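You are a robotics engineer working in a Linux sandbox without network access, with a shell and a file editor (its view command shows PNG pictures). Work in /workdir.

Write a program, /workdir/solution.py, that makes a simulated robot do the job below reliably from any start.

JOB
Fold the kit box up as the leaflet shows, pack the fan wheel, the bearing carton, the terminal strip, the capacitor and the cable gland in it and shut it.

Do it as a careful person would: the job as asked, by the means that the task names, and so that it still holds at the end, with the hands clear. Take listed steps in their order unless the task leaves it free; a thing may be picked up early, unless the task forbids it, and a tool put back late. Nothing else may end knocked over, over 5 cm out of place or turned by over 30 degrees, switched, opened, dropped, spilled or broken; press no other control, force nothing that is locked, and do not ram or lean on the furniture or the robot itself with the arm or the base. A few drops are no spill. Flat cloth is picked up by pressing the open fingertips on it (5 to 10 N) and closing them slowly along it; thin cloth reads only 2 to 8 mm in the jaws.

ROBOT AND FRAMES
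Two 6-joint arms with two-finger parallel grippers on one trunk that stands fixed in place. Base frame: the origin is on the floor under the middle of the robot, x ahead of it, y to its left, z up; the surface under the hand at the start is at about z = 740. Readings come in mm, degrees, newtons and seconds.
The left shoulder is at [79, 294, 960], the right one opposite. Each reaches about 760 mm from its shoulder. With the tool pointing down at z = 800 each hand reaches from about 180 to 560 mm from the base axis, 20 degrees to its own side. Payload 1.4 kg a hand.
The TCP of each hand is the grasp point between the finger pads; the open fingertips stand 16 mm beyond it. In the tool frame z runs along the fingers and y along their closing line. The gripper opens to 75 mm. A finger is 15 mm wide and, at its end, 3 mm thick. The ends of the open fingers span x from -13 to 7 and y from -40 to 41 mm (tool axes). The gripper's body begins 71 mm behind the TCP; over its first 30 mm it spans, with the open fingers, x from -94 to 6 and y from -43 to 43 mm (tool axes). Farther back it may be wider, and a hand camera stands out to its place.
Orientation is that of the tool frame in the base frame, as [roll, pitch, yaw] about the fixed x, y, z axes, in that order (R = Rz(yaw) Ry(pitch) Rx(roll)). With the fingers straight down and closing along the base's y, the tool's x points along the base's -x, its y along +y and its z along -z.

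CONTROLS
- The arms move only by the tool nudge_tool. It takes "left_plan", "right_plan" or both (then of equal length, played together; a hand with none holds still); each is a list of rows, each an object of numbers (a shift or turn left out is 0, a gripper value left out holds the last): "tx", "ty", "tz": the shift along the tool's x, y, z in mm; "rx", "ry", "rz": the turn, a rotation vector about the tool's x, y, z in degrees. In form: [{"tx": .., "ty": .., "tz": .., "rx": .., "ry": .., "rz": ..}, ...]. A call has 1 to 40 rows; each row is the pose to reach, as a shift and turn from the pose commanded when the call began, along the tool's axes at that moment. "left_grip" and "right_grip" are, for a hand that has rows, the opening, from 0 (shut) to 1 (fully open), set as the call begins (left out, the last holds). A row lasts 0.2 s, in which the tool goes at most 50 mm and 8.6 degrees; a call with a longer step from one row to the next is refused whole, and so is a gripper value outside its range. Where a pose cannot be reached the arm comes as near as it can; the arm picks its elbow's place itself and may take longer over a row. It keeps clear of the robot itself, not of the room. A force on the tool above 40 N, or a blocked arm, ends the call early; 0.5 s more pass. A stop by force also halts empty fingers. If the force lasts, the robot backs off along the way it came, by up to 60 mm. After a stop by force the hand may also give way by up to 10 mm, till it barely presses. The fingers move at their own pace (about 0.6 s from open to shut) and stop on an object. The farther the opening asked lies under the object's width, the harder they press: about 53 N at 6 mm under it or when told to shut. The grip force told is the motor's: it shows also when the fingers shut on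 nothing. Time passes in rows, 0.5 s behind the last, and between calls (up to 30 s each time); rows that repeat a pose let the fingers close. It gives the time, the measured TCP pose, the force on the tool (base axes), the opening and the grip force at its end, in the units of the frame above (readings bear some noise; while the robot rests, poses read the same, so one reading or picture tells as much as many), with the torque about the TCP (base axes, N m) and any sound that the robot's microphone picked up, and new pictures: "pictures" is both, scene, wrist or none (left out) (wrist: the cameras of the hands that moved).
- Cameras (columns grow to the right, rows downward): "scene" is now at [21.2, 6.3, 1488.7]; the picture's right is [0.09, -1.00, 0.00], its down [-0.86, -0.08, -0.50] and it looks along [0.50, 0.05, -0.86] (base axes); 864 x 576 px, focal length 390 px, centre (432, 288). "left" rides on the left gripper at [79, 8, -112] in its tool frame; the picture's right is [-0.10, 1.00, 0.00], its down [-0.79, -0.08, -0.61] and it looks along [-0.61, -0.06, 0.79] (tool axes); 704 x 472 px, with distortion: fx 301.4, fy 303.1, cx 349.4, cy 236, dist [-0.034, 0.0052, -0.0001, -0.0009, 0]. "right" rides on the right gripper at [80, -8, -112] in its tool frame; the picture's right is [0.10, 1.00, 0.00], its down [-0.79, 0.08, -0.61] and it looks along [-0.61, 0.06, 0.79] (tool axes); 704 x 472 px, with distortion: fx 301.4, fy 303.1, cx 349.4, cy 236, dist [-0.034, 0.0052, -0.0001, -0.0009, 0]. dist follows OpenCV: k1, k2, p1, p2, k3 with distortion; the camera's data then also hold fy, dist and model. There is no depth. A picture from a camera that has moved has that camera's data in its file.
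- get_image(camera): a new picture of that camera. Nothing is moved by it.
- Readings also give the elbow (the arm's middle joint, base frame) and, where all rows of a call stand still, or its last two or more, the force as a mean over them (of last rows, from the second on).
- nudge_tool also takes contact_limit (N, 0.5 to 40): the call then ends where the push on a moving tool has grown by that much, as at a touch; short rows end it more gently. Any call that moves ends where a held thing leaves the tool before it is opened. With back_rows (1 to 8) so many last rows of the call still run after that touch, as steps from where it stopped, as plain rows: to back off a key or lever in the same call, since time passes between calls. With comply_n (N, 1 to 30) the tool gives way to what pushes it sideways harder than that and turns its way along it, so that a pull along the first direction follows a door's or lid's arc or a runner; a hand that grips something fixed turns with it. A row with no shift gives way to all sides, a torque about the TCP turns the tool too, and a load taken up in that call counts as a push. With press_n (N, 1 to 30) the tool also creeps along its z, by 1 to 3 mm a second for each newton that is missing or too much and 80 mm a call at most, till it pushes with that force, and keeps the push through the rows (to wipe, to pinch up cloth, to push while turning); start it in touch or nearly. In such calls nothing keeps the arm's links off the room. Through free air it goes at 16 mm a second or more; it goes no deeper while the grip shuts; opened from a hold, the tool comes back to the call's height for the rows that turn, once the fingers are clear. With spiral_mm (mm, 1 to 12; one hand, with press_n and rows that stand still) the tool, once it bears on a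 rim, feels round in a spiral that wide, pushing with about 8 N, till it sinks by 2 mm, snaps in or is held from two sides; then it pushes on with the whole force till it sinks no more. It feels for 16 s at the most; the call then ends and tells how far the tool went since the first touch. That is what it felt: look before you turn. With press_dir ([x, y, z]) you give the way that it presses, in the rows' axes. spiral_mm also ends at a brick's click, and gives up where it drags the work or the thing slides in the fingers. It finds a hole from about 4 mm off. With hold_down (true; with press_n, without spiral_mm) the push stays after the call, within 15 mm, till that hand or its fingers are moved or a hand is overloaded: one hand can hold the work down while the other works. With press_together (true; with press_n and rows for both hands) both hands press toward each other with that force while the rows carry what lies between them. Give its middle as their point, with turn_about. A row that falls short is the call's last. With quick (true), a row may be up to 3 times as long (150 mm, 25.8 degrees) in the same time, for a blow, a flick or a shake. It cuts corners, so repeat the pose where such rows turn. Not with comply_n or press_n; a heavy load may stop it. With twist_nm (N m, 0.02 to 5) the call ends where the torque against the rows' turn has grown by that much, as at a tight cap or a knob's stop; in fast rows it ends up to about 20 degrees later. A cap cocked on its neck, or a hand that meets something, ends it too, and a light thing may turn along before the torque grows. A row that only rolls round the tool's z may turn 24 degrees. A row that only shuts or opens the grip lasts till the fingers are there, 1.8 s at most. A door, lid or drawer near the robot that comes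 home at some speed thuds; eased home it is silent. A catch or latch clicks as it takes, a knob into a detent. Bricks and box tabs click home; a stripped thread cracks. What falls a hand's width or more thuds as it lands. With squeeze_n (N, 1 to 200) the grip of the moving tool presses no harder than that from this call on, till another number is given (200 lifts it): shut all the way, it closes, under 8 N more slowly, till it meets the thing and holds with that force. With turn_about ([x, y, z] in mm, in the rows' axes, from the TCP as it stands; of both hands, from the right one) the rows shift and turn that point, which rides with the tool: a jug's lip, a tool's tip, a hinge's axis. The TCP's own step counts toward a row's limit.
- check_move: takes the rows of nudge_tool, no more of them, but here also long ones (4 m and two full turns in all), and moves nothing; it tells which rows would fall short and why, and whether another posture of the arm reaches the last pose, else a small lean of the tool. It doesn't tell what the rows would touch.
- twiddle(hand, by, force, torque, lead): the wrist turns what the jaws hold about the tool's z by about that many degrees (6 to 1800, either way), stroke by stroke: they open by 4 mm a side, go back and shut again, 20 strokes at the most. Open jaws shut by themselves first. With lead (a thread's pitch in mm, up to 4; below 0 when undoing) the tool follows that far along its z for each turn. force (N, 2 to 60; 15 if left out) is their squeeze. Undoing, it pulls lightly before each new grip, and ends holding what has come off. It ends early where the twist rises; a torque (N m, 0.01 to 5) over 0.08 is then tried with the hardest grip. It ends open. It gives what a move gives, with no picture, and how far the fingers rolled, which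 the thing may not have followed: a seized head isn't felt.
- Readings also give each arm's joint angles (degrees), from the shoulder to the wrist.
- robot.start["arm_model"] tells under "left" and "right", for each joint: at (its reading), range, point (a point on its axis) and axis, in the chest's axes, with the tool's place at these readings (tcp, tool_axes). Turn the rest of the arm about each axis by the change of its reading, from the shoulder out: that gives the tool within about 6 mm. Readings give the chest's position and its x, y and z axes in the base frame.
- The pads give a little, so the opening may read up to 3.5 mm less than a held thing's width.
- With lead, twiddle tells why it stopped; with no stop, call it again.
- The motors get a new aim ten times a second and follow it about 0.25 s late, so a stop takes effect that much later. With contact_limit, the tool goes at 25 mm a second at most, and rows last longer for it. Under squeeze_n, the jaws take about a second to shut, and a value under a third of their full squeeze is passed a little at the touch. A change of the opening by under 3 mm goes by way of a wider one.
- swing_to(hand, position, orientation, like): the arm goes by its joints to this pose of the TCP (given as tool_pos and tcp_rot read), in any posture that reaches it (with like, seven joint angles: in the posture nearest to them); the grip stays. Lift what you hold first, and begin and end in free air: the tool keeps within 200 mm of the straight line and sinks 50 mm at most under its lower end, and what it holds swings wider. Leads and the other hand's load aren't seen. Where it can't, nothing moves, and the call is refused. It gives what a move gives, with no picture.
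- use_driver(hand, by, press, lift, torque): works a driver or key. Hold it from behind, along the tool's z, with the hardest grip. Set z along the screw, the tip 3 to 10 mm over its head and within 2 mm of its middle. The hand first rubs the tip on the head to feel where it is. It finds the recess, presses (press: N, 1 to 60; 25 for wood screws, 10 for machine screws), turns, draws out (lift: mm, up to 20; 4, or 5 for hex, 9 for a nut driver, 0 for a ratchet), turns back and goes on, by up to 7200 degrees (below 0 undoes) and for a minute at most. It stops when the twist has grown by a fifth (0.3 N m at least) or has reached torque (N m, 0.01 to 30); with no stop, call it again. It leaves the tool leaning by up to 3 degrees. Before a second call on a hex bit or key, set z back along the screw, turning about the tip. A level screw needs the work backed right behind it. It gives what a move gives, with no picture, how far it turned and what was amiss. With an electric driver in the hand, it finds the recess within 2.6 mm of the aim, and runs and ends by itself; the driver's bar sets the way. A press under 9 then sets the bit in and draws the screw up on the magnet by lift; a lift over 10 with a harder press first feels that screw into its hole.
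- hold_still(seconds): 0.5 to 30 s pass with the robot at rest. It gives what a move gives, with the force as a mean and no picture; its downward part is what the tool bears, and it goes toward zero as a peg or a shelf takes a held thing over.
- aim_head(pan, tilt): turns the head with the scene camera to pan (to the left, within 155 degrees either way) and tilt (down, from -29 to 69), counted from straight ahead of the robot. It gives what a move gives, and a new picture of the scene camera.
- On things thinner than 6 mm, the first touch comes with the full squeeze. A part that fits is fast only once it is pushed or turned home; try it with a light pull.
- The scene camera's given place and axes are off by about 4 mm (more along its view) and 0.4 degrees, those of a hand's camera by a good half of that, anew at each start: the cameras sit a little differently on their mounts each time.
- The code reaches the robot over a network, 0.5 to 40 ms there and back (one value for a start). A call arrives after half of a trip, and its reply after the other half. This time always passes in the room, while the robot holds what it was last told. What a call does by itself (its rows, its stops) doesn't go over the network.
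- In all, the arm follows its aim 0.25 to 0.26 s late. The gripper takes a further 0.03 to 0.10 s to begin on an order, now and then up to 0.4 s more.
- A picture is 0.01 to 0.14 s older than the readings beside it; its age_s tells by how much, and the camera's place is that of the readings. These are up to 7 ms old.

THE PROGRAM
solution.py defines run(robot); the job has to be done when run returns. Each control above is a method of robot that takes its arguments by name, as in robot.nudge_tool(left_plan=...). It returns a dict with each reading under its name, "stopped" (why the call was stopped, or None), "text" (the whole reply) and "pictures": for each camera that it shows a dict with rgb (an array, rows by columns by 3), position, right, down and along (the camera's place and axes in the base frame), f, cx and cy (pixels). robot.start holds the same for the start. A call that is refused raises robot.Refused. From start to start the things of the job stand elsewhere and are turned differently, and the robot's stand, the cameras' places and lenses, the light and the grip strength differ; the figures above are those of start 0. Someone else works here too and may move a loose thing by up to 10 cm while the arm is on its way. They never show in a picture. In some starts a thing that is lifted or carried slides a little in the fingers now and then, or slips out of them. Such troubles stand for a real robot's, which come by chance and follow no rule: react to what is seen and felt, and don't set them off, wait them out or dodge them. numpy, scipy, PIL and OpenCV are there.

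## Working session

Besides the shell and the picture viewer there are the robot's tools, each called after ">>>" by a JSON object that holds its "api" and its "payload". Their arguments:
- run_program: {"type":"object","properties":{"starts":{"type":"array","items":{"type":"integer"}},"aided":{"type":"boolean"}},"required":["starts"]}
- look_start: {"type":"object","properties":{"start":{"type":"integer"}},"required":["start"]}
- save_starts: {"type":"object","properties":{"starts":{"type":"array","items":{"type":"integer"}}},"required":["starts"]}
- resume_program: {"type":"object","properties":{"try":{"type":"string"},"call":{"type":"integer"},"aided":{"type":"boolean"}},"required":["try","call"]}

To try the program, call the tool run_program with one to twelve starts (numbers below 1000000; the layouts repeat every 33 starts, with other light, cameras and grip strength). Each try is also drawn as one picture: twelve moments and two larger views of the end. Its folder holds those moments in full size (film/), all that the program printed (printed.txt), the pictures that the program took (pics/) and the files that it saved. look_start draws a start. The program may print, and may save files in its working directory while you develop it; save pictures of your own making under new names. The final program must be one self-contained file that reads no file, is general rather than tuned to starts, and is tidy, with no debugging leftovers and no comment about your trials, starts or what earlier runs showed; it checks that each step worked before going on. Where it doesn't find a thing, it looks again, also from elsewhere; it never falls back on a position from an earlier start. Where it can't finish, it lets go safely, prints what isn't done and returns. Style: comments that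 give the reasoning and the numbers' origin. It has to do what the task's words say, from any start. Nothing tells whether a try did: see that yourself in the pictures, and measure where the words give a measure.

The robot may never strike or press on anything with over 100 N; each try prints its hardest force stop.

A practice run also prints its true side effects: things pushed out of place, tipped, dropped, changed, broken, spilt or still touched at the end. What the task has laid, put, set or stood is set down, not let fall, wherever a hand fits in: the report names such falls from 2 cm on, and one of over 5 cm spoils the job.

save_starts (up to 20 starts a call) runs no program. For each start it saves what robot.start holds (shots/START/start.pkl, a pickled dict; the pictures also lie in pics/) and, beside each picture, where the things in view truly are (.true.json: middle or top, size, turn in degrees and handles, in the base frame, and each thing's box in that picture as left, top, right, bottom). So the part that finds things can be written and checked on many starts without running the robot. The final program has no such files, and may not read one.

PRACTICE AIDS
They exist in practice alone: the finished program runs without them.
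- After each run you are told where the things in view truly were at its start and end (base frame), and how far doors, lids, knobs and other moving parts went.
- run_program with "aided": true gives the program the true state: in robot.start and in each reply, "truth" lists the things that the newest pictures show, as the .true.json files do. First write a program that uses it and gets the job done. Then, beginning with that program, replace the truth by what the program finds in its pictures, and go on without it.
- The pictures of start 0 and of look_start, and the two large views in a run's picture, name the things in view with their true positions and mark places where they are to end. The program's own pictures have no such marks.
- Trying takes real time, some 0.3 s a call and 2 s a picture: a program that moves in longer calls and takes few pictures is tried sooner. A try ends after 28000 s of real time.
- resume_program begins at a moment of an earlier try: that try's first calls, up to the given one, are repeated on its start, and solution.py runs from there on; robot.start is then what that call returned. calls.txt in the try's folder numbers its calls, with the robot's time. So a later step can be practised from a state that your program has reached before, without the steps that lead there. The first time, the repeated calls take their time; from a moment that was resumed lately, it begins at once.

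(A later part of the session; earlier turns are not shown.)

```bash
cd /workdir; cat src/j_job.py
```

```text
# ---------------------------------------------------------------------------------- the job

POSE = ["x", "y", "heading"]
CARRY, OVER_WALL = 33, 60                   # a part's foot just clears the others, or the wall


class Job:
    """What is known of the box and the parts, and the steps of the work with their checks."""

    def __init__(self, robot):
        self.rig, self.parts = Rig(robot), kit_parts()
        self.left, self.right = self.rig.left, self.rig.right
        self.box = self.table = self.view = None

    # ------------------------------------------------------------------------------ looking

    def look(self):
        for hand in self.rig.hands.values():
            hand.park()
        self.view = self.rig.look()

    def observe(self, expected=None, *scans):
        """Brings the box up to date: its place, then the creases named in each scan."""
        self.look()
        box, view = self.box.but(expected or {}), self.view
        guesses = []
        for guess in (box, match_outline(box, view, np.arange(-24, 25, 4))):
            guess = refine_box(guess, view, POSE)
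            for ranges in scans:
                guess = scan_creases(guess, view, ranges)
            guesses.append(refine_box(guess, view, POSE + [c for c in CREASES if guess[c] > 3],
                                      (4, 3, 2, 2)))
        self.box = max(guesses, key=lambda guess: Edges(guess, view).score())
        self.rig.frame = self.box.frame

    def find_blank(self):
        for pan, tilt in ((0, 58), (0, 50), (-12, 64), (12, 58)):
            self.rig.call("aim_head", pan=pan, tilt=tilt)
            self.rig.camera_error = np.eye(4)
            self.look()
            box = match_outline(Box().at(400, 0, 0), self.view, np.arange(-180, 180, 4))
            self.box = refine_box(box, self.view, POSE)
            if np.nanmean(Edges(self.box, self.view).agreement()) > 0.6:
                self.rig.camera_error = scene_camera_error(self.box, self.view)
                self.observe()
                self.table = Table(self.view, self.box)
                return
        raise Trouble("the blank is not to be seen")

    def calibrate(self, hand):
        """Calibrates on the blank, and again if somebody has moved it meanwhile."""
        for _ in range(3):
            before, agreed = self.box, True
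            try:
                calibrate(hand, before)
            except Trouble:
                agreed = False
            self.observe()
            if agreed and abs(six_of(inverse(before.frame) @ self.box.frame)).max() < 1.5:
                return
        raise Trouble(f"the {hand.name} arm cannot be calibrated")

    # ------------------------------------------------------------------------------ trying

    def let_go(self):
        """Takes the load off, opens the fingers and lifts the hands clear of the box."""
        top = max(outline[:, 2].max() for outline in self.box.outlines()) - TABLE_Z
        for hand in self.rig.hands.values():
            hand.resync()
            height = hand.goal.frame[2, 3] - TABLE_Z
            if height < 200:
                # Backing out along the fingers frees them from whatever they straddle.
                back = hand.aim.moved(pose(place=-45 * hand.aim.frame[:3, 2]))
                for aim, grip in ((hand.aim, min(hand.jaw + 14, JAW)), (back, None),
                                  (back.raised(np.clip(top + 20 - height, 40, 90)), None)):
                    try:
                        hand.go(aim, speed=100, grip=grip, squeeze=200)
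                    except Trouble:
                        pass

    def achieve(self, what, done, action, review, tries=3):
        """Does an action and reviews the result till it is done."""
        for _ in range(tries):
            if done():
                return
            try:
                action()
            except Trouble as trouble:
                print(f"{what}: {trouble}; looking again")
                self.let_go()
            review()
        if not done():
            raise Trouble(f"{what} did not work")

    # ------------------------------------------------------------------------------ moving the box

    def clear_of_leaflet(self, box):
        spare = self.table.spare(np.concatenate(box.outlines()))
        return box.but({"x": box["x"] + min(spare - 10, 0)})

    def stand(self, x, y, heading):
        """The box at about that place, drawn back or aside as far as the leaflet demands."""
        options = [self.clear_of_leaflet(self.box.at(x, y + aside, heading + turn))
                   for aside in (0, -25, 25, -50) for turn in (0, -8, 8)]
        return min(options, key=lambda box: x - box["x"] + 0.3 * abs(box["y"] - y)
                   + 0.8 * abs(box["heading"] - heading))

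    def route(self, start, goal):
        """Poses from one to the other.  A half turn takes the lid by the right, where there is room."""
        turn = wrap(goal["heading"] - start["heading"])
        turn += 360 * (turn < -150)
        x, y = (np.linspace(start[key], goal[key], 13) for key in "xy")
        boxes = [start.at(*values) for values in zip(x, y, start["heading"] + np.linspace(0, turn, 13))]
        return [start] + [self.clear_of_leaflet(box) for box in boxes[1:]]

    def move_box(self, x, y, heading):
        goal, expected = self.stand(x, y, heading), {}

        def there():
            off = six_of(inverse(goal.frame) @ self.box.frame)
            return np.hypot(*off[:2]) < 16 and abs(wrap(goal["heading"] - self.box["heading"])) < 6

        def slide():
            route = self.route(self.box, goal)
            route = [box for box in route if abs(box["heading"] - route[0]["heading"]) <= 105]
            hand = self.left if route[0]["y"] + route[-1]["y"] > 0 else self.right
            expected.update({key: route[-1][key] for key in POSE})
            slide_box(hand, route)

        self.achieve("moving the box", there, slide, lambda: self.observe(expected), tries=5)

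    # ------------------------------------------------------------------------------ the parts

    def locate(self, part):
        """Finds a part with the scene camera, or else with a hand's camera over each side."""
        self.look()
        if part.find(self.view, self.table.wide):
            return
        for y in (330, -330, 130, -130):
            hand = self.left if y > 0 else self.right
            for x in (300, 420):
                aim = pointing([x, y, TABLE_Z + 190], [0.2, 0, -1], -U)
                hand.swing(aim.moved(inverse(self.rig.frame)))
                hand.go(hand.aim, grip=JAW)
                if part.find(hand.look(), self.table.wide):
                    return
            hand.park()
        raise Trouble(f"the {part.name} is not to be seen")

    @staticmethod
    def grasp(place, facing, lean, floor=0):
        """Aim in the base frame, the fingertips 5 mm above what the part stands on."""
        side = np.array([cos(facing), sin(facing), 0])
        tip = np.r_[place[:2], TABLE_Z + floor + 5 + 7 * sin(lean)] - 6 * sin(lean) * side
        return pointing(tip, -side * sin(lean) - UP * cos(lean), side)

    def choose_grasp(self, part, crosswise):
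        """The hand, facing and lean with which the part is taken most easily."""
        options = []
        others = [other for other in self.parts if other is not part and other.place is not None]
        for hand in self.rig.hands.values():
            home = bearing(*(hand.arm.points[0][:2] - part.place))
            square = crosswise or part.size[0] == part.size[1]
            for facing in part.yaw + np.arange(0, 360, 30 if part.round else 90 if square else 180):
                if abs(wrap(facing - home)) > 108:
                    continue
                fingers = apply(on_table(*part.place, facing), [[x, y * (part.size[1] / 2 + 20), 0]
                                                                for x in (-18, 7) for y in (-1, 1)])
                gap = min([np.linalg.norm(fingers[:, :2] - other.place, axis=1).min() - other.radius
                           for other in others] + [10])
                for lean in (0, 10, 20, 28, 35, 42):    # beyond that the camera meets the table
                    aim = self.grasp(part.place, facing, lean)
                    if min(hand.arm.room(aim.raised(z).frame) for z in (0, 45)) > 2:
                        cost = lean + 0.1 * abs(wrap(facing - home)) - 3 * gap
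                        cost += 25 * (abs(sin(facing - part.yaw)) > 0.7 and part.size[0] > part.size[1])
                        options.append((cost - 0.2 * hand.side * part.place[1], hand, facing, lean))
                        break
        if not options:
            raise Trouble(f"the {part.name} is out of reach")
        return min(options, key=lambda option: option[0])[1:]

    def take(self, part, crosswise):
        """Grips the part, after a look from just above in case it has been moved."""
        self.rig.frame = np.eye(4)
        hand, facing, lean = self.choose_grasp(part, crosswise)
        for _ in range(3):
            aim, place, yaw = self.grasp(part.place, facing, lean), part.place, part.yaw
            hand.swing(aim.moved(pose(place=-40 * aim.frame[:3, 2])).raised(70 - lean))
            hand.go(aim.moved(pose(place=-40 * aim.frame[:3, 2])).raised(30), speed=150, grip=JAW,
                    squeeze=200)
            if not part.find(hand.look(), np.hypot(MAP_X - place[0], MAP_Y - place[1]) < 130):
                raise Trouble(f"the {part.name} is not where it was")
            twist = (part.yaw - yaw + 45) % 90 - 45
            if np.linalg.norm(part.place - place) < 14 and abs(twist) < 20:
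                break
            hand.rise(TABLE_Z + 110)
            previous, (hand, facing, lean) = hand, self.choose_grasp(part, crosswise)
            if previous is not hand:
                previous.park()
        else:
            raise Trouble(f"the {part.name} does not stay put")
        facing += twist
        width = part.size[0 if abs(sin(facing - part.yaw)) > 0.7 else 1]
        aim = self.grasp(part.place, facing, lean)
        hand.go(aim.raised(32), speed=120, grip=min(width + 28, JAW))
        hand.go(aim, speed=60)
        hand.go(aim, grip=0, squeeze=30)
        if not 0.6 * width < hand.jaw < 1.45 * width:
            raise Trouble(f"the {part.name} is not in the fingers")
        return hand, facing, lean

    def set_down(self, hand, aim, opening):
        """Lowers the part till it bears on something, lets go and lifts the hand."""
        hand.go(aim.raised(10), speed=80)
        hand.go(aim.raised(-1).pushing(-2.5 * UP), speed=20)
        if hand.jaw < 8:
            raise Trouble("the part has slipped out")
        hand.go(Aim(hand.now), grip=min(hand.jaw + opening, JAW), squeeze=200)
        hand.go(hand.aim.raised(75), speed=120)

    def working_area(self):
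        """The map's cells that the box and the hands will sweep while it is folded."""
        flat, turned = self.stand(*SIDES_AT), self.stand(*FRONT_AT)
        boxes = self.route(self.box, flat) + self.route(flat, turned)
        area = paint([cell_of(outline) for box in boxes for outline in box.outlines()]) > 0
        return area | (np.hypot(MAP_X - flat["x"], MAP_Y - flat["y"]) < 190)

    def set_aside(self, part, room):
        """Moves a part that is in the way, or that only a leaning hand reaches, to a free spot."""
        def settled():
            cell = tuple(np.round(cell_of(part.place)).astype(int))
            return room[cell] > part.radius + 18 and self.choose_grasp(part, True)[2] == 0

        def move():
            hand = self.choose_grasp(part, True)[0]
            shoulder = hand.arm.points[0]
            span = np.hypot(MAP_X - shoulder[0], MAP_Y - shoulder[1])
            # Each need that a cell falls short of counts against it, the table's edge above all.
            want = (4 * np.maximum(part.radius + 32 - room, 0) + 4 * np.maximum(span - 425, 0)
                    + 20 * np.maximum(part.radius + 15 - distance_to(~self.table.top), 0)
                    + 4 * np.maximum(250 - MAP_X, 0)
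                    + 0.1 * np.hypot(MAP_X - part.place[0], MAP_Y - part.place[1]))
            for other in self.parts:
                if other is not part:
                    gap = np.hypot(MAP_X - other.place[0], MAP_Y - other.place[1]) - other.radius
                    want += 5 * np.maximum(part.radius + 40 - gap, 0)
            spot = np.array([MAP_X.flat[want.argmin()], MAP_Y.flat[want.argmin()]])
            hand, _, lean = self.take(part, True)
            aim = self.grasp(spot, bearing(*(shoulder[:2] - spot)), lean)
            hand.go(hand.aim.raised(CARRY), aim.raised(CARRY), speed=130, turn=8)
            self.set_down(hand, aim, 22)

        self.achieve(f"setting the {part.name} aside", settled, move, lambda: self.locate(part), 4)

    def make_room(self):
        for part in self.parts:
            self.locate(part) if not part.find(self.view, self.table.wide) else None
        room = distance_to(self.working_area())
        # The outer ones first, which frees their places for the others.
        for part in sorted(self.parts, key=lambda part: -abs(part.place[1])):
            self.set_aside(part, room)
        self.observe()

    # ------------------------------------------------------------------------------ the folds

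    def side(self, hand):
        name = f"{hand.name} side"
        self.achieve(f"folding the {name}", lambda: self.box[name] > 72,
                     lambda: fold_side(hand, self.box[name]),
                     lambda: self.observe({name: 88}, {name: np.arange(0, 125, 6)}))

    def ear(self, hand, end):
        name = f"{hand.name} {'back' if end > 0 else 'front'} ear"
        self.achieve(f"folding the {name}", lambda: self.box[name] > 68, lambda: fold_ear(hand, end),
                     lambda: self.observe({name: 84}, {name: np.arange(-20, 125, 6)}))

    def upright(self, hand):
        name = f"{hand.name} side"
        self.achieve(f"straightening the {name}", lambda: self.box[name] > 83,
                     lambda: straighten_side(hand, self.box[name]),
                     lambda: self.observe({}, {name: np.arange(60, 110, 4)}))

    def first_bend(self, holder, end, name, least):
        self.achieve(f"bending the {name}", lambda: self.box[name] > least,
                     lambda: tip_over_wall(holder, end),
                     lambda: self.observe({name: 18}, {name: np.arange(0, 50, 3)}))

    def front(self):
        rolled = {"front wall": 90, "wall top": 90, "inner wall": 90}
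        self.achieve("rolling the front wall", lambda: self.box["inner wall"] > 75,
                     lambda: roll_front(self.left), lambda: self.observe(rolled))

    def steps(self):
        """The work in the leaflet's order."""
        left, right = self.left, self.right
        return [
            ("find the blank", self.find_blank),
            ("calibrate the left arm", self.calibrate, left),
            ("calibrate the right arm", self.calibrate, right),
            ("make room", self.make_room),
            ("lay the blank straight", self.move_box, *SIDES_AT),
            ("fold up the left side", self.side, left),
            ("fold up the right side", self.side, right),
            ("fold in the left front ear", self.ear, left, -1),
            ("fold in the right front ear", self.ear, right, -1),
            ("fold in the left back ear", self.ear, left, 1),
            ("fold in the right back ear", self.ear, right, 1),
            ("straighten the left side", self.upright, left),
            ("straighten the right side", self.upright, right),
            ("turn the front wall to the left hand", self.move_box, *FRONT_AT),
            ("bend the front wall", self.first_bend, left, -1, "front wall", 12),
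            ("roll the front wall over", self.front),
            ("bend the back wall", self.first_bend, right, 1, "back wall", 8),
        ]


# Where the box stands for each stage (x, y, heading), so that both hands reach what they fold.
SIDES_AT = (372, -15, 0)
FRONT_AT = (375, -15, -90)
```

```bash
cd /workdir; cat src/c_view.py; sed -n '/== 71/,$p' runs/075_start2/log.txt | cut -c1-260
```

```text
# ---------------------------------------------------------------------------------- pictures

MAP_CELL = 2.0                              # mm to a cell of the table's map
MAP_X, MAP_Y = np.meshgrid(np.arange(60, 900, MAP_CELL), np.arange(-700, 700, MAP_CELL),
                           indexing="ij")
MAP_ORIGIN = np.array([MAP_X[0, 0], MAP_Y[0, 0]])


def camera_pose(picture):
    axes = np.c_[picture["right"], picture["down"], picture["along"]]
    return pose(Rotation.from_matrix(axes).as_matrix(), picture["position"])


def cell_of(xy):
    return (np.asarray(xy)[..., :2] - MAP_ORIGIN) / MAP_CELL


def paint(polygons, shape=MAP_X.shape):
    """Mask of polygons whose corners are given as (row, column)."""
    mask = np.zeros(shape, "uint8")
    for polygon in polygons:
        hull = cv2.convexHull(np.round(polygon[:, ::-1] * 16).astype("int32"))
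        cv2.fillConvexPoly(mask, hull, 1, shift=4)
    return mask


def grown(mask, cells):
    size = 2 * int(abs(cells)) + 1
    disc = cv2.getStructuringElement(cv2.MORPH_ELLIPSE, (size, size))
    return (cv2.dilate if cells > 0 else cv2.erode)(mask.astype("uint8"), disc) > 0


class View:
    """A picture with the pose of its camera.

    Colours are kept as logarithms and counted from the table's own colour, which takes out the
    camera's brightness and cast: `light` is the brightness, `warm` is red over blue (about 0.5
    on card, in light or shade).
    """

    def __init__(self, picture, camera):
        self.picture, self.camera = picture, camera
        smooth = cv2.GaussianBlur(picture["rgb"].astype("float32"), (0, 0), 0.6)
        colour = np.log(smooth + 6)
        self.colour = colour - self.table_colour(colour)
        self.light = self.colour.mean(2)
        self.warm = self.colour[..., 0] - self.colour[..., 2]
        self.black = grown(grown((self.light < -0.55) & (self.warm < 0.3), -1), 2)

    def table_colour(self, colour):
        """The commonest colour on the work area among those that are neither dark nor brown."""
        seen = self.mapped(colour)[(abs(MAP_X - 480) < 230) & (abs(MAP_Y) < 500)][::7]
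        seen = seen[np.isfinite(seen[:, 0])]
        if len(seen) < 200:
            seen = colour[::5, ::5].reshape(-1, 3)
        seen = seen[seen.mean(1) > np.percentile(seen.mean(1), 75) - 0.5]
        warm = seen[:, 0] - seen[:, 2]
        return np.median(seen[warm < np.percentile(warm, 10) + 0.2], 0)

    def project(self, points, camera=None):
        """Pixels (column, row) of points of the base frame."""
        local = apply(inverse(self.camera if camera is None else camera), points)
        x, y = np.moveaxis(local[..., :2] / np.maximum(local[..., 2:], 1e-3), -1, 0)
        if "dist" in self.picture:
            k1, k2, p1, p2, _ = self.picture["dist"]
            r2 = np.minimum(x * x + y * y, 4)
            radial = 1 + k1 * r2 + k2 * r2 * r2
            x, y = (x * radial + 2 * p1 * x * y + p2 * (r2 + 2 * x * x),
                    y * radial + p1 * (r2 + 2 * y * y) + 2 * p2 * x * y)
        lens = self.picture
        return np.stack([lens["f"] * x + lens["cx"] - 0.5,
                         lens.get("fy", lens["f"]) * y + lens["cy"] - 0.5], -1)

    def mapped(self, image, height=0):
        """An image laid on the table's map, or on a plane above it; NaN outside the picture."""
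        points = np.stack([MAP_X, MAP_Y, np.full(MAP_X.shape, TABLE_Z + height)], -1)
        pixels = np.clip(self.project(points), -99, 9999).astype("float32")
        return cv2.remap(image.astype("float32"), pixels, None, cv2.INTER_LINEAR,
                         borderValue=(np.nan,) * 4)

    def shadow(self, points, height=0):
        """The map's cells that points in the air hide from the camera."""
        eye = self.camera[:3, 3]
        return cell_of(eye + (points - eye) * (eye[2] - TABLE_Z - height) / (eye[2] - points[:, 2:]))

    def sample(self, image, pixels, outside=np.nan):
        return map_coordinates(image, [pixels[..., 1], pixels[..., 0]], order=1, cval=outside)


def hit_distances(frames, eye, targets):
    """Share of the way from the eye to each target at which each panel is met (inf: missed)."""
    shares = np.full((len(frames), len(targets)), np.inf)
    for i, (frame, panel) in enumerate(zip(frames, PANELS.values())):
        start, rays = apply(inverse(frame), eye), (targets - eye) @ frame[:3, :3]
        share = (CARD / 2 - start[2]) / (rays[:, 2] + 1e-9)
        points = start[:2] + share[:, None] * rays[:, :2]
        inside = (points @ panel.normals.T <= panel.reach).all(1) & (share > 0)
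        shares[i, inside] = share[inside]
    return shares


class Edges:
    """The marks of a box that a camera should see, and the step of colour expected at each."""

    def __init__(self, box, view):
        self.view = view
        frames, eye = box.panel_frames(), view.camera[:3, 3]
        faces = frames[:, :3, 2] * np.sign(((eye - frames[:, :3, 3] - CARD / 2 * frames[:, :3, 2])
                                            * frames[:, :3, 2]).sum(1))[:, None]
        turns, cut = frames[OWNER, :3, :3], MARKS[:, 6] > 0
        points = np.einsum("nij,nj->ni", turns, MARKS[:, :3]) + frames[OWNER, :3, 3]
        outward = np.einsum("nij,nj->ni", turns, MARKS[:, 3:6])
        along = np.cross(outward, turns[:, :, 2])
        across = np.cross(along, points - eye)
        across *= (np.sign((across * outward).sum(1)) / np.linalg.norm(across, axis=1))[:, None]
        # A cut edge shows the face that lies farther out, a crease the face towards the camera.
        face = np.sign((np.where(cut[:, None], across, faces[OWNER]) * turns[:, :, 2]).sum(1))
        blockers = hit_distances(frames, eye, points)
        beyond = hit_distances(frames, eye, points + 4 * across)
        blockers[OWNER, np.arange(len(OWNER))] = beyond[OWNER, np.arange(len(OWNER))] = np.inf
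        distance = np.linalg.norm(points - eye, axis=1)
        # Light comes mainly from above: an upright face is about 0.6 as bright as a flat one.
        shade = np.log(0.6 + 0.4 * np.maximum(faces[:, 2], -0.5))
        free = np.isinf(beyond.min(0))
        step = np.where(free, 0.5, shade[OWNER] - shade[beyond.argmin(0)])
        points = points + turns[:, :, 2] * (face * CARD / 2)[:, None]
        pixels = view.project(points)
        height, width = view.light.shape
        keep = ((blockers.min(0) > 1 - 2 / distance) & (abs(step) > 0.15)
                & (abs(pixels - [width / 2, height / 2]) < [width / 2 - 4, height / 2 - 4]).all(1))
        tangent = (view.project(points + along) - pixels)[keep]
        self.normal = tangent[:, ::-1] * [1, -1] / np.linalg.norm(tangent, axis=1)[:, None]
        self.normal *= np.sign((self.normal * (view.project(points + across)
                                               - pixels)[keep]).sum(1))[:, None]
        self.flat = (MARKS[:, :3] + UP * (face * CARD / 2)[:, None])[keep]
        self.owner, self.pixels = OWNER[keep], pixels[keep]
        self.free, self.step = free[keep], step[keep]

    def points(self, box):
        frames = box.panel_frames()[self.owner]
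        return np.einsum("nij,nj->ni", frames[:, :3, :3], self.flat) + frames[:, :3, 3]

    def response(self, reach):
        """Seen step over expected step, every half pixel across each mark; NaN where hidden."""
        offsets = np.arange(-reach - 1.5, reach + 1.6, 0.5)
        line = self.pixels[:, None] + offsets[:, None] * self.normal[:, None]
        profile = np.where(self.free[:, None], self.view.sample(self.view.warm, line),
                           self.view.sample(self.view.light, line))
        profile[self.view.sample(self.view.black, line, True)] = np.nan
        return offsets[3:-3], (profile[:, :-6] - profile[:, 6:]) / self.step[:, None]

    def agreement(self):
        """For each mark: 1 where the edge is there, 0 where it is not, NaN where hidden."""
        return np.clip(self.response(0.5)[1].max(1) / 0.7, 0, 1)

    def score(self):
        return np.nansum(abs(self.step) * (self.agreement() - 0.5))

    def targets(self, reach):
        """The pixel of the best edge near each mark, and a weight for it."""
        offsets, response = self.response(reach)
        response = np.nan_to_num(response)
        best = (response * (1 - 0.4 * (offsets / reach) ** 2))[:, 1:-1].argmax(1) + 1
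        before, peak, after = (response[np.arange(len(best)), best + i] for i in (-1, 0, 1))
        fine = np.clip(0.25 * (before - after) / np.minimum(before - 2 * peak + after, -1e-6), -1, 1)
        weight = (peak > 0.35) * np.where(self.free, 1.0, 0.4)
        return self.pixels + (offsets[best] + fine)[:, None] * self.normal, weight


def settle(misses, spread, weight, tolerance):
    """Robust least squares; returns the parameters and their information matrix."""
    values, prior = np.zeros(len(spread)), np.diag(1 / np.square(spread))
    start = misses(values)
    slopes = np.array([(misses(0.01 * step) - start) / 0.01 for step in np.eye(len(spread))]).T
    for _ in range(6):
        trust = weight / (1 + ((start + slopes @ values) / tolerance) ** 2)
        information = slopes.T @ (slopes * trust[:, None])
        values = -np.linalg.solve(information + prior, slopes.T @ (trust * start))
    return values, information


def refine_box(box, view, keys, reaches=(6, 4, 3, 2)):
    """Moves the named values of the box till its edges lie on those of the picture."""
    for reach in reaches:
        edges = Edges(box, view)
        targets, weight = edges.targets(reach)

        def changed(values, box=box):
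            return box.but({key: box[key] + value for key, value in zip(keys, values)})

        def misses(values):
            return ((view.project(edges.points(changed(values))) - targets) * edges.normal).sum(1)

        box = changed(settle(misses, np.full(len(keys), 4.0), weight, reach / 4)[0])
    return box


def refine_camera(box, view, reaches):
    """Moves the view's camera till the known box fits; returns the fit's information matrix."""
    for reach in reaches:
        edges = Edges(box, view)
        (targets, weight), points = edges.targets(reach), edges.points(box)

        def misses(values):
            pixels = view.project(points, view.camera @ small_pose(values))
            return ((pixels - targets) * edges.normal).sum(1)

        values, information = settle(misses, [10, 10, 10, 3, 3, 3], weight, reach / 5)
        view.camera = view.camera @ small_pose(values)
    return information


def match_outline(box, view, turns):
    """Finds the place and heading at which the box's outline best covers the card in view."""
    card = np.nan_to_num(view.mapped(np.where(view.black, 0, np.clip(view.warm / 0.25 - 1, -1, 1))))
    card = cv2.resize(card, None, fx=0.5, fy=0.5, interpolation=cv2.INTER_AREA)
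    margin, best = 80, (-np.inf, box)               # 80 double cells hold the whole blank
    card = np.pad(card, margin)
    for turn in turns:
        turned = box.but({"heading": box["heading"] + turn})
        middle = cell_of([box["x"], box["y"]])
        mask = paint([(view.shadow(outline) - middle) / 2 + margin for outline in turned.outlines()],
                     (2 * margin + 1,) * 2)
        fit = cv2.matchTemplate(card, (mask - 0.5 * (grown(mask, 3) - mask)).astype("float32"),
                                cv2.TM_CCORR)
        if fit.max() > best[0]:
            x, y = MAP_ORIGIN + MAP_CELL * (2 * np.array(np.unravel_index(fit.argmax(), fit.shape))
                                            + 0.5)
            best = fit.max(), turned.but({"x": x, "y": y})
    return best[1]


def scan_creases(box, view, ranges):
    """Tries all combinations of the given angles and keeps the one that fits best."""
    grid = np.stack(np.meshgrid(*ranges.values()), -1).reshape(-1, len(ranges))
    return max([box] + [box.but(dict(zip(ranges, angles))) for angles in grid],
               key=lambda guess: Edges(guess, view).score())


== 71 lay the blank straight
72 swing slide_box:1049
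73 nudge slide_box:1049 |r aim[0 0 12] got[0.3 1.5 14.6] rot[0 0 0] F[1 0 0] jaw60.1
74 nudge slide_box:1050 |r aim[0 0 3] got[-3.7 -3.3 2.9] rot[-1 1 0] F[0 -1 -15] jaw60.1
75 nudge slide_box:1051 |r aim[-48 -19 3] got[-42.5 -17.5 3.2] rot[0 0 -2] F[-3 -1 -12] jaw60.1
76 nudge slide_box:1052 |r aim[-42 -18 3] got[-37.8 -15.6 5.6] rot[1 -1 0] F[0 1 0] jaw60.0
77 nudge slide_box:1053 |r aim[-42 -18 3] got[-37.9 -15.8 5.3] rot[1 -1 0] F[0 1 0] jaw60.0
78 nudge slide_box:1053 |r aim[-42 -18 95] got[-42. -20.6 90.6] rot[0 0 0] F[1 1 1] jaw60.0
79 swing observe:1242
80 get_i
  OBS (390,-12,-5)  ag0.98  ERR x+6 y+10 h+0
81 swing slide_box:1049
82 nudge slide_box:1049 |r aim[0 0 12] got[0.5 2.9 16.4] rot[0 0 0] F[0 0 0] jaw60.0
83 nudge slide_box:1050 |r aim[0 0 3] got[-4.2 -2.3 3.4] rot[-1 1 0] F[1 0 -14] jaw59.8
84 nudge slide_box:1051 |r aim[-18 -4 3] got[-8.9 -1.8 3.2] rot[1 -1 -3] F[-2 0 -13] jaw59.9
85 nudge slide_box:1052 |r aim[-9 -2 3] got[-5.4 -0.2 5.5] rot[0 -1 0] F[0 0 -2] jaw59.9
86 nudge slide_box:1053 |r aim[-9 -2 3] got[-5.5 -0.2 5.4] rot[0 -1 0] F[0 1 -3] jaw59.9
87 nudge slide_box:1053 |r aim[-9 -2 95] got[-9.6 -3.8 91.6] rot[0 0 0] F[0 0 0] jaw59.9
88 swing observe:1242
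89 get_i
  OBS (390,-12,-5)  ag0.98  ERR x+6 y+10 h+0
90 swing slide_box:1049
91 nudge slide_box:1049 |r aim[0 0 12] got[0.4 5. 12.8] rot[0 0 0] F[0 -1 0] jaw59.9
92 nudge slide_box:1050 |r aim[0 0 3] got[-5.4 0.3 3.1] rot[0 1 0] F[2 0 -13] jaw59.9
93 nudge slide_box:1051 |r aim[-18 -4 3] got[-9.2 0. 3.5] rot[1 -1 -2] F[-2 -1 -12] jaw60.0
94 nudge slide_box:1052 |r aim[-9 0 3] got[-4.7 1. 5.8] rot[1 -1 0] F[-1 1 -2] jaw60.0
95 nudge slide_box:1053 |r aim[-9 0 3] got[-5.5 1.7 5.4] rot[1 -1 0] F[1 1 -2] jaw60.0
96 nudge slide_box:1053 |r aim[-9 0 95] got[-9.3 -2.8 90.4] rot[0 0 0] F[-1 0 1] jaw60.0
97 swing observe:1242
98 get_i
  OBS (390,-12,-5)  ag0.98  ERR x+6 y+10 h+0
99 swing slide_box:1049
100 nudge slide_box:1049 |r aim[0 0 12] got[-1.7 3.3 14. ] rot[0 0 1] F[0 0 -1] jaw60.0
101 nudge slide_box:1050 |r aim[0 0 3] got[-3.3 -2. 3. ] rot[-1 1 0] F[2 -2 -14] jaw59.9
102 nudge slide_box:1051 |r aim[-17 -4 3] got[-7.9 -1. 3.4] rot[1 -1 -2] F[-1 -1 -11] jaw59.9
103 nudge slide_box:1052 |r aim[-8 -1 3] got[-3.7 0.3 5.3] rot[0 -1 0] F[-1 0 -3] jaw59.9
104 nudge slide_box:1053 |r aim[-8 -1 3] got[-3.4 -0.1 5.1] rot[0 -1 0] F[0 1 -3] jaw60.0
105 nudge slide_box:1053 |r aim[-8 -1 95] got[-7.7 -3.2 92. ] rot[0 0 0] F[1 1 1] jaw60.0
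106 swing observe:1242
107 get_i
  OBS (390,-12,-5)  ag0.98  ERR x+6 y+11 h+0
108 swing slide_box:1049
109 nudge slide_box:1049 |r aim[0 0 12] got[1. 1.8 15.5] rot[0 0 0] F[1 0 0] jaw60.0
110 nudge slide_box:1050 |r aim[0 0 3] got[-3.2 -2.3 3.1] rot[-1 1 0] F[1 -1 -16] jaw60.0
111 nudge slide_box:1051 |r aim[-17 -4 3] got[-7.5 -1.4 3.4] rot[1 -1 -2] F[-2 -1 -11] jaw59.6
112 nudge slide_box:1052 |r aim[-7 -1 3] got[-3. -0.3 5.7] rot[0 -1 0] F[0 1 -1] jaw59.9
113 nudge slide_box:1053 |r aim[-7 -1 3] got[-3.6 0. 5.4] rot[0 -1 0] F[1 0 -1] jaw59.9
114 nudge slide_box:1053 |r aim[-7 -1 95] got[-5.7 -4.5 90.5] rot[-1 0 0] F[-1 -1 0] jaw59.9
115 swing observe:1242
116 get_i
  OBS (390,-12,-5)  ag0.98  ERR x+6 y+11 h+0
   took 45 calls 101s cpu 3s
```

```bash
cd /workdir; cat dev/s5.py; cat dev/lidk.py
```

```text
from s4 import *
def lidest(g,b0,l0):
    """(b, lambda) from whatever the newest truth shows"""
    from scipy.optimize import least_squares
    T={t['name'][8:]:t for t in g.r.get('truth') or [] if t['name'].startswith('kit box ')}; Bi=np.linalg.inv(g.B)
    def res(x):
        b,l=x; L,h,n=lidf(b,l); r=[(b-b0)/30,(l-b-l0+b0)/30]
        if 'back wall' in T: r+=[3*(b-T['back wall']['now'])]
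        if 'lid' in T: r+=[3*(l-b-T['lid']['now'])]
        for k,s,w in (('left lid wing',64.5,0),('right lid wing',64.5,0),('lid flap',122.9,18)):
            if k in T:
                a=T[k]['now']; p=L+s*h+(16.5*sind(a)*n if not w else w*(cosd(a)*h+sind(a)*n)); r+=list((p-(Bi@np.r_[T[k]['centre'],1])[:3])[[0,2]]/2)
        return r
    g.lid=least_squares(res,[b0,l0]).x; print('   lid',g.lid,list(T)); return g.lid
def move_box(g,h,x,y,th):
    K=Hinge(g,h,(0,SG[h]*111.5),(0,SG[h])); g.swing(h,K.C(2,85,0)[0]); K.go(K.C(2,20,0),grip=35,speed=120); K.go(K.C(2,20,0),grip=0,squeeze_n=200)
    D=np.linalg.inv(g.B)@T4(rv([0,0,th]),[x,y,740]); T=D@K.C(0,21,0)[0]; K.go((T,Z),speed=80); K.go((T,Z),grip=30); K.go((shifted(T,[0,0,70]),Z),speed=150); g.look('dragged')
def grip_wing(g,h,gam,th0,S=200,back=55,s=82):
    sg=SG[h]; b,l=g.lid; L,hh,n=lidf(b,l); tilt=about(L+sg*127*np.array([0,1,0])+s*hh,sg*th0*hh); W0=lambda back: tilt@(wing(sg,b,l,0,gam,s=s,back=back) if gam<60 else wing(sg,b,l,0,gam,s=s,r0=20+back))
    g.swing(h,W0(back)); go(g,h,[W0(back)],grip=50); go(g,h,[W0(0)],speed=80); go(g,h,[W0(0)],grip=0,squeeze_n=S,tag='grip'); return b,l
def raise_lid(g,h='right',gam=80):
    sg=SG[h]; o=OTHER[h]; hold_tray(g,o,-45,-20,30); b,l=grip_wing(g,h,gam,28,back=42,s=62); W=lambda b,l,th=26,**k: wing(sg,b,l,th,gam,s=62,**k)
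    go(g,h,[(W(x,x),F(x,2.5*x/90,2)) for x in np.linspace(l,90,6)[1:]],speed=80,dr=7,tag='up'); g.wait(8)
    go(g,h,[(W(60,90),F(90,0,-2)),(W(27,92),F(90,0,-6))],speed=80,dr=7,tag='lid'); g.wait(8)
    go(g,h,[W(44,76)],speed=80,dr=7); go(g,h,[W(44,76)],grip=30); go(g,h,[W(44,76,back=55)],speed=120); away(g,h); rise(g,o,100); away(g,o); g.look('raised'); lidest(g,44,76)
def twist(g,h,top=150,t=8,gam=38):
    sg=SG[h]; o=OTHER[h]; hold_tray(g,o,62,-25); b,l=grip_wing(g,h,gam,25); W=lambda *a,**k: wing(sg,*a,gam,s=82,**k)
    go(g,h,[W(b+x*(57-b),l+x*(97-l),25+x*75) for x in np.linspace(0,1,7)[1:]],speed=80,dr=7,tag='100')
    go(g,h,[W(57,97,a) for a in np.linspace(100,top,6)[1:]],speed=80,dr=7,tag='twist'); g.wait(t)
    go(g,h,[W(57,97,a) for a in np.linspace(top,110,4)[1:]]+[W(b,l+2,88)],speed=80,dr=7,tag='back')
    go(g,h,[W(b,l+2,88)],grip=30); go(g,h,[W(b,l+2,88,back=60)],speed=120)
    away(g,h); rise(g,o,100); away(g,o); g.look('wing'); lidest(g,b,l)
def flapfold(g,h='right',top=108,t=8):
    sg=SG[h]; o=OTHER[h]; b,l=g.lid; hold_tray(g,o,62,-25); Vv=np.array([0,1.,0])
    def P(b,l,th,back=0):
        L,hh,n=lidf(b,l); r=cosd(th)*hh+sind(th)*n
        return tip(L+122.9*hh+sg*66*Vv+(14+back)*r,frame(-r,sg*Vv))
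    L,hh,n=lidf(b,l); P0=lambda back: about(L+139*hh,[0,-42,0])@P(b,l,0,back)
    g.swing(h,P0(45)); go(g,h,[P0(45)],grip=50); go(g,h,[P0(0)],speed=80); go(g,h,[P0(0)],grip=0,tag='grip')
    go(g,h,[P(b+x*(38-b),l+x*(62-l),42+x*(top-42)) for x in np.linspace(0,1,7)[1:]],speed=80,dr=7,tag='flap'); g.wait(t)
    go(g,h,[P(40,70,85),P(b,l,60)],speed=80,dr=7); go(g,h,[P(b,l,60)],grip=30); go(g,h,[P(b,l,60,50)],speed=120)
    away(g,h); rise(g,o,100); away(g,o); g.look('flap'); lidest(g,b,l)

def turn(g,x=350,y=-10):
    g.swing('right',T4(DOWN,[300,-400,980]),False); h='left'; K=Hinge(g,h,(-63,0),(-1,0)); K.x=np.array([0,1.,0]); g.swing(h,K.C(0,90,-10)[0]); K.go(K.C(0,22,-10),grip=40,speed=120); K.go(K.C(0,22,-10),grip=0,squeeze_n=200)
    D=np.linalg.inv(g.B)@T4(rv([0,0,90]),[x,y,740]); Ts=[interp(np.eye(4),D,t)@K.C(0,23,-10)[0] for t in np.linspace(0,1,7)[1:]]
    K.go(*[(T,Z) for T in Ts],speed=80,dr=7); T=Ts[-1]; K.go((T,Z),grip=35); K.go((shifted(T,[0,0,70]),Z),speed=150); g.swing(h,T4(DOWN,[300,250,980]),False); g.look('turned'); lidest(g,*g.lid)
def two(g,A,a,B,b,tag,**k):
    fmove(g,**{A.h:a,B.h:b},pics='scene',**k); A.show(tag+' A'); g.r['pictures']={}; B.show(tag+' B')
def close(g,G=60):
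    A=Hinge(g,'right',(-68,0),(-1,0)); B=Hinge(g,'left',(68,0),(1,0)); A.x=B.x=np.array([0,1.,0])
    g.swing('right',A.C(14,90,-45)[0]); A.go(A.C(12,28,-45),A.C(1,28,-45),grip=0,speed=80)
    g.swing('left',B.C(115,60,-70,G=G)[0]); B.go(B.C(110,35,-72,G=G),grip=G,speed=100)
    two(g,A,[A.C(1,28,-45,-1),A.C(1,28,-45,-4),A.C(1,28,-45,-7)],B,[B.C(45,33,-72,-1,G=G),B.C(15,33,-72,-4,G=G),B.C(0,35,-72,-7,G=G)],'up',speed=50)
    two(g,A,[A.C(1,28,-45,-7)],B,[B.C(0,35,-55,-7,-1,G=G)],'55')
    two(g,A,[A.C(1,28,-45,-5)],B,[B.C(0,35,-45,-5,-3,G=G)],'45')
    two(g,A,[A.C(1,28,-45,-3)],B,[B.C(0,35,-36,-3,-4,G=G)],'36')
    g.call('nudge_tool',right_plan=[{}],left_plan=[{}],pictures='both'); g.keep()
def tuck(g,G=60):
    A=Hinge(g,'right',(-68,0),(-1,0)); B=Hinge(g,'left',(68,0),(1,0)); A.x=B.x=np.array([0,1.,0])
    two(g,A,[A.C(25,35,-40),A.C(25,66,-20)],B,[B.C(0,35,-36,0,-4,G=G)],'free')
    two(g,A,[A.C(10,66,-20,-1),A.C(-2,58,-20,-4,-1)],B,[B.C(0,35,-36,-1,-4,G=G),B.C(0,35,-36,-4,-4,G=G)],'push')
    two(g,A,[A.C(-13,54,-20,-7,-1)],B,[B.C(0,35,-34,-7,-4,G=G)],'in')
    two(g,A,[A.C(-11,54,-20,-6,2)],B,[B.C(0,35,-20,-6,-9,G=G)],'down')
    two(g,A,[A.C(15,58,-20)],B,[B.C(0,35,-20,0,-7,G=G)],'off')
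    two(g,A,[A.C(15,90,-20),A.C(-25,90,-20),A.C(-25,48,-20,0,-1),A.C(-25,48,-20,0,-12)],B,[B.C(0,35,-20,0,-7,G=G)],'press'); g.wait(5)
    B.go(B.C(15,90,-20,G=G)); A.go(A.C(-25,90,-20)); g.park(); g.wait(10); g.look('end')
def tuck(g,G=60,Ga=34):
    A=Hinge(g,'right',(-68,0),(-1,0)); B=Hinge(g,'left',(68,0),(1,0)); A.x=B.x=np.array([0,1.,0])
    du=B.state()[3][0]+1; A.p[0]+=du; B.p[0]+=du
    Bw=lambda f,fz=-2: B.C(0,35,-40,-f,fz,G=G); Aw=lambda d,z,f=0,fz=0,G=Ga: A.C(d,z,-20,-f,fz,G=G)
    two(g,A,[A.C(30,35,-40),A.C(35,110,-20)],B,[Bw(0,-3)],'free',speed=100)
    two(g,A,[Aw(6,116),Aw(2,100,0,-1),Aw(-6,84,2.5,-2)],B,[Bw(0,-3),Bw(0,-1),Bw(2,0)],'meet',right_grip=Ga/75)
    two(g,A,[Aw(-16,70,7,-2)],B,[Bw(6,0)],'push')
    two(g,A,[Aw(-16,53,7,-3)],B,[Bw(6,0)],'in')
    two(g,A,[Aw(6,53,0,-3,42)],B,[Bw(0,0)],'out',right_grip=42/75)
    two(g,A,[Aw(6,34,0,-5,42),Aw(6,33,0,-12,42)],B,[Bw(0,0)],'down'); g.wait(5)
    B.go(B.C(15,90,-20,G=G)); A.go(Aw(6,90)); g.park(); g.wait(20); g.look('end')
def tuck(g,G=60,Ga=50):
    A=Hinge(g,'right',(-68,0),(-1,0)); B=Hinge(g,'left',(68,0),(1,0)); A.x=B.x=np.array([0,1.,0])
    du=B.state()[3][0]+1; A.p[0]+=du; B.p[0]+=du
    Bw=lambda f,fz=-2: B.C(0,35,-40,-f,fz,G=G)
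    def Aw(psi,lean,s,f=0,fz=0):
        su=s-Ga*cosd(lean+psi); u=66.5-su*cosd(psi)-Ga*cosd(lean); z=48.2+su*sind(psi)-Ga*sind(lean)
        return A.C(-68-u,z,-lean,-f,fz,G=Ga)
    two(g,A,[A.C(30,35,-40),A.C(35,120,-15)],B,[Bw(0,-3)],'free',speed=100)
    two(g,A,[Aw(46,0,140),Aw(32,0,136,0,-1),Aw(22,5,134,1,-2)],B,[Bw(0,-3),Bw(0,-1),Bw(1,0)],'meet',right_grip=Ga/75)
    two(g,A,[Aw(22,5,120,7,-2)],B,[Bw(7,0)],'push')
    two(g,A,[Aw(11,12,120,7,-4)],B,[Bw(7,0)],'in')
    two(g,A,[Aw(4,0,124,4,-12)],B,[Bw(7,0)],'out')
    two(g,A,[Aw(8,-3,130,0,0),Aw(22,5,150),Aw(20,12,163),Aw(10,12,163,0,-2)],B,[Bw(0,0)],'over')
    two(g,A,[Aw(0,12,163,0,-5),Aw(0,12,163,2,-15)],B,[Bw(0,0),Bw(6,0)],'down'); g.wait(5)
    two(g,A,[Aw(0,12,163,0,0),Aw(30,12,170)],B,[Bw(0,0),B.C(25,60,-40,G=G)],'off'); g.park(); g.wait(20); g.look('end')
from rig import *
V=np.array([0,1.,0])
def lidf(b,l):
    return np.array([66.5+45.2*cosd(b),0,1.5+45.2*sind(b)]),np.array([cosd(l),0,sind(l)]),np.array([-sind(l),0,cosd(l)])
def wing(sg,b,l,th,gam,s=88,r0=20,back=0):
    L,h,n=lidf(b,l); r=cosd(th)*sg*V+sind(th)*n; d=cosd(gam)*h+sind(gam)*r
    return tip(L+sg*107*V+s*h+r0*r+back*d,frame(-d,cosd(gam)*r-sind(gam)*h))
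def flap(sg,b,l,th,gam,v=70,r0=14,back=0,fl=1):
    L,h,n=lidf(b,l); r=cosd(th)*h+sind(th)*n; d=cosd(gam)*sg*V+sind(gam)*r
    return tip(L+122.9*h+sg*v*V+r0*r+back*d,frame(-d,fl*(sind(gam)*sg*V-cosd(gam)*r)))
def margin(h,Ts,B):
    C=CH[h]; q=C.q0; out=[]
    for T in Ts:
        q,e=C.ik(B@T,q); m=np.minimum(q-C.rng[:,0],C.rng[:,1]-q); m[2]=min(m[2],165-q[2])
        out.append((-e if e>1 else m.min(),m.argmin(),q))
    return out
if __name__=='__main__':
    print(CH['right'].rng.T)
    for xc,yc,yaw in ((340,0,0),(380,0,0),(340,-60,0),(380,-60,0),(360,0,20)):
      B=T4(rv([0,0,yaw]),[xc,yc,740])
      for l in (80,95,110):
        o=[]
        for gam in (35,45,55,65):
            ths=[90,75,60,45,30,15,0]; a=margin('right',[wing(-1,90,l,t,gam) for t in ths],B); ths2=list(range(90,171,5)); c=margin('right',[wing(-1,90,l,t,gam) for t in ths2],B)
            lo=next((ths[i-1] if i else None for i,x in enumerate(a) if x[0]<4),0); hi=next(((ths2[i-1] if i else None,int(x[1])) for i,x in enumerate(c) if x[0]<4),170)
            o.append((gam,lo,hi))
        print(xc,yc,yaw,l,*o)
```

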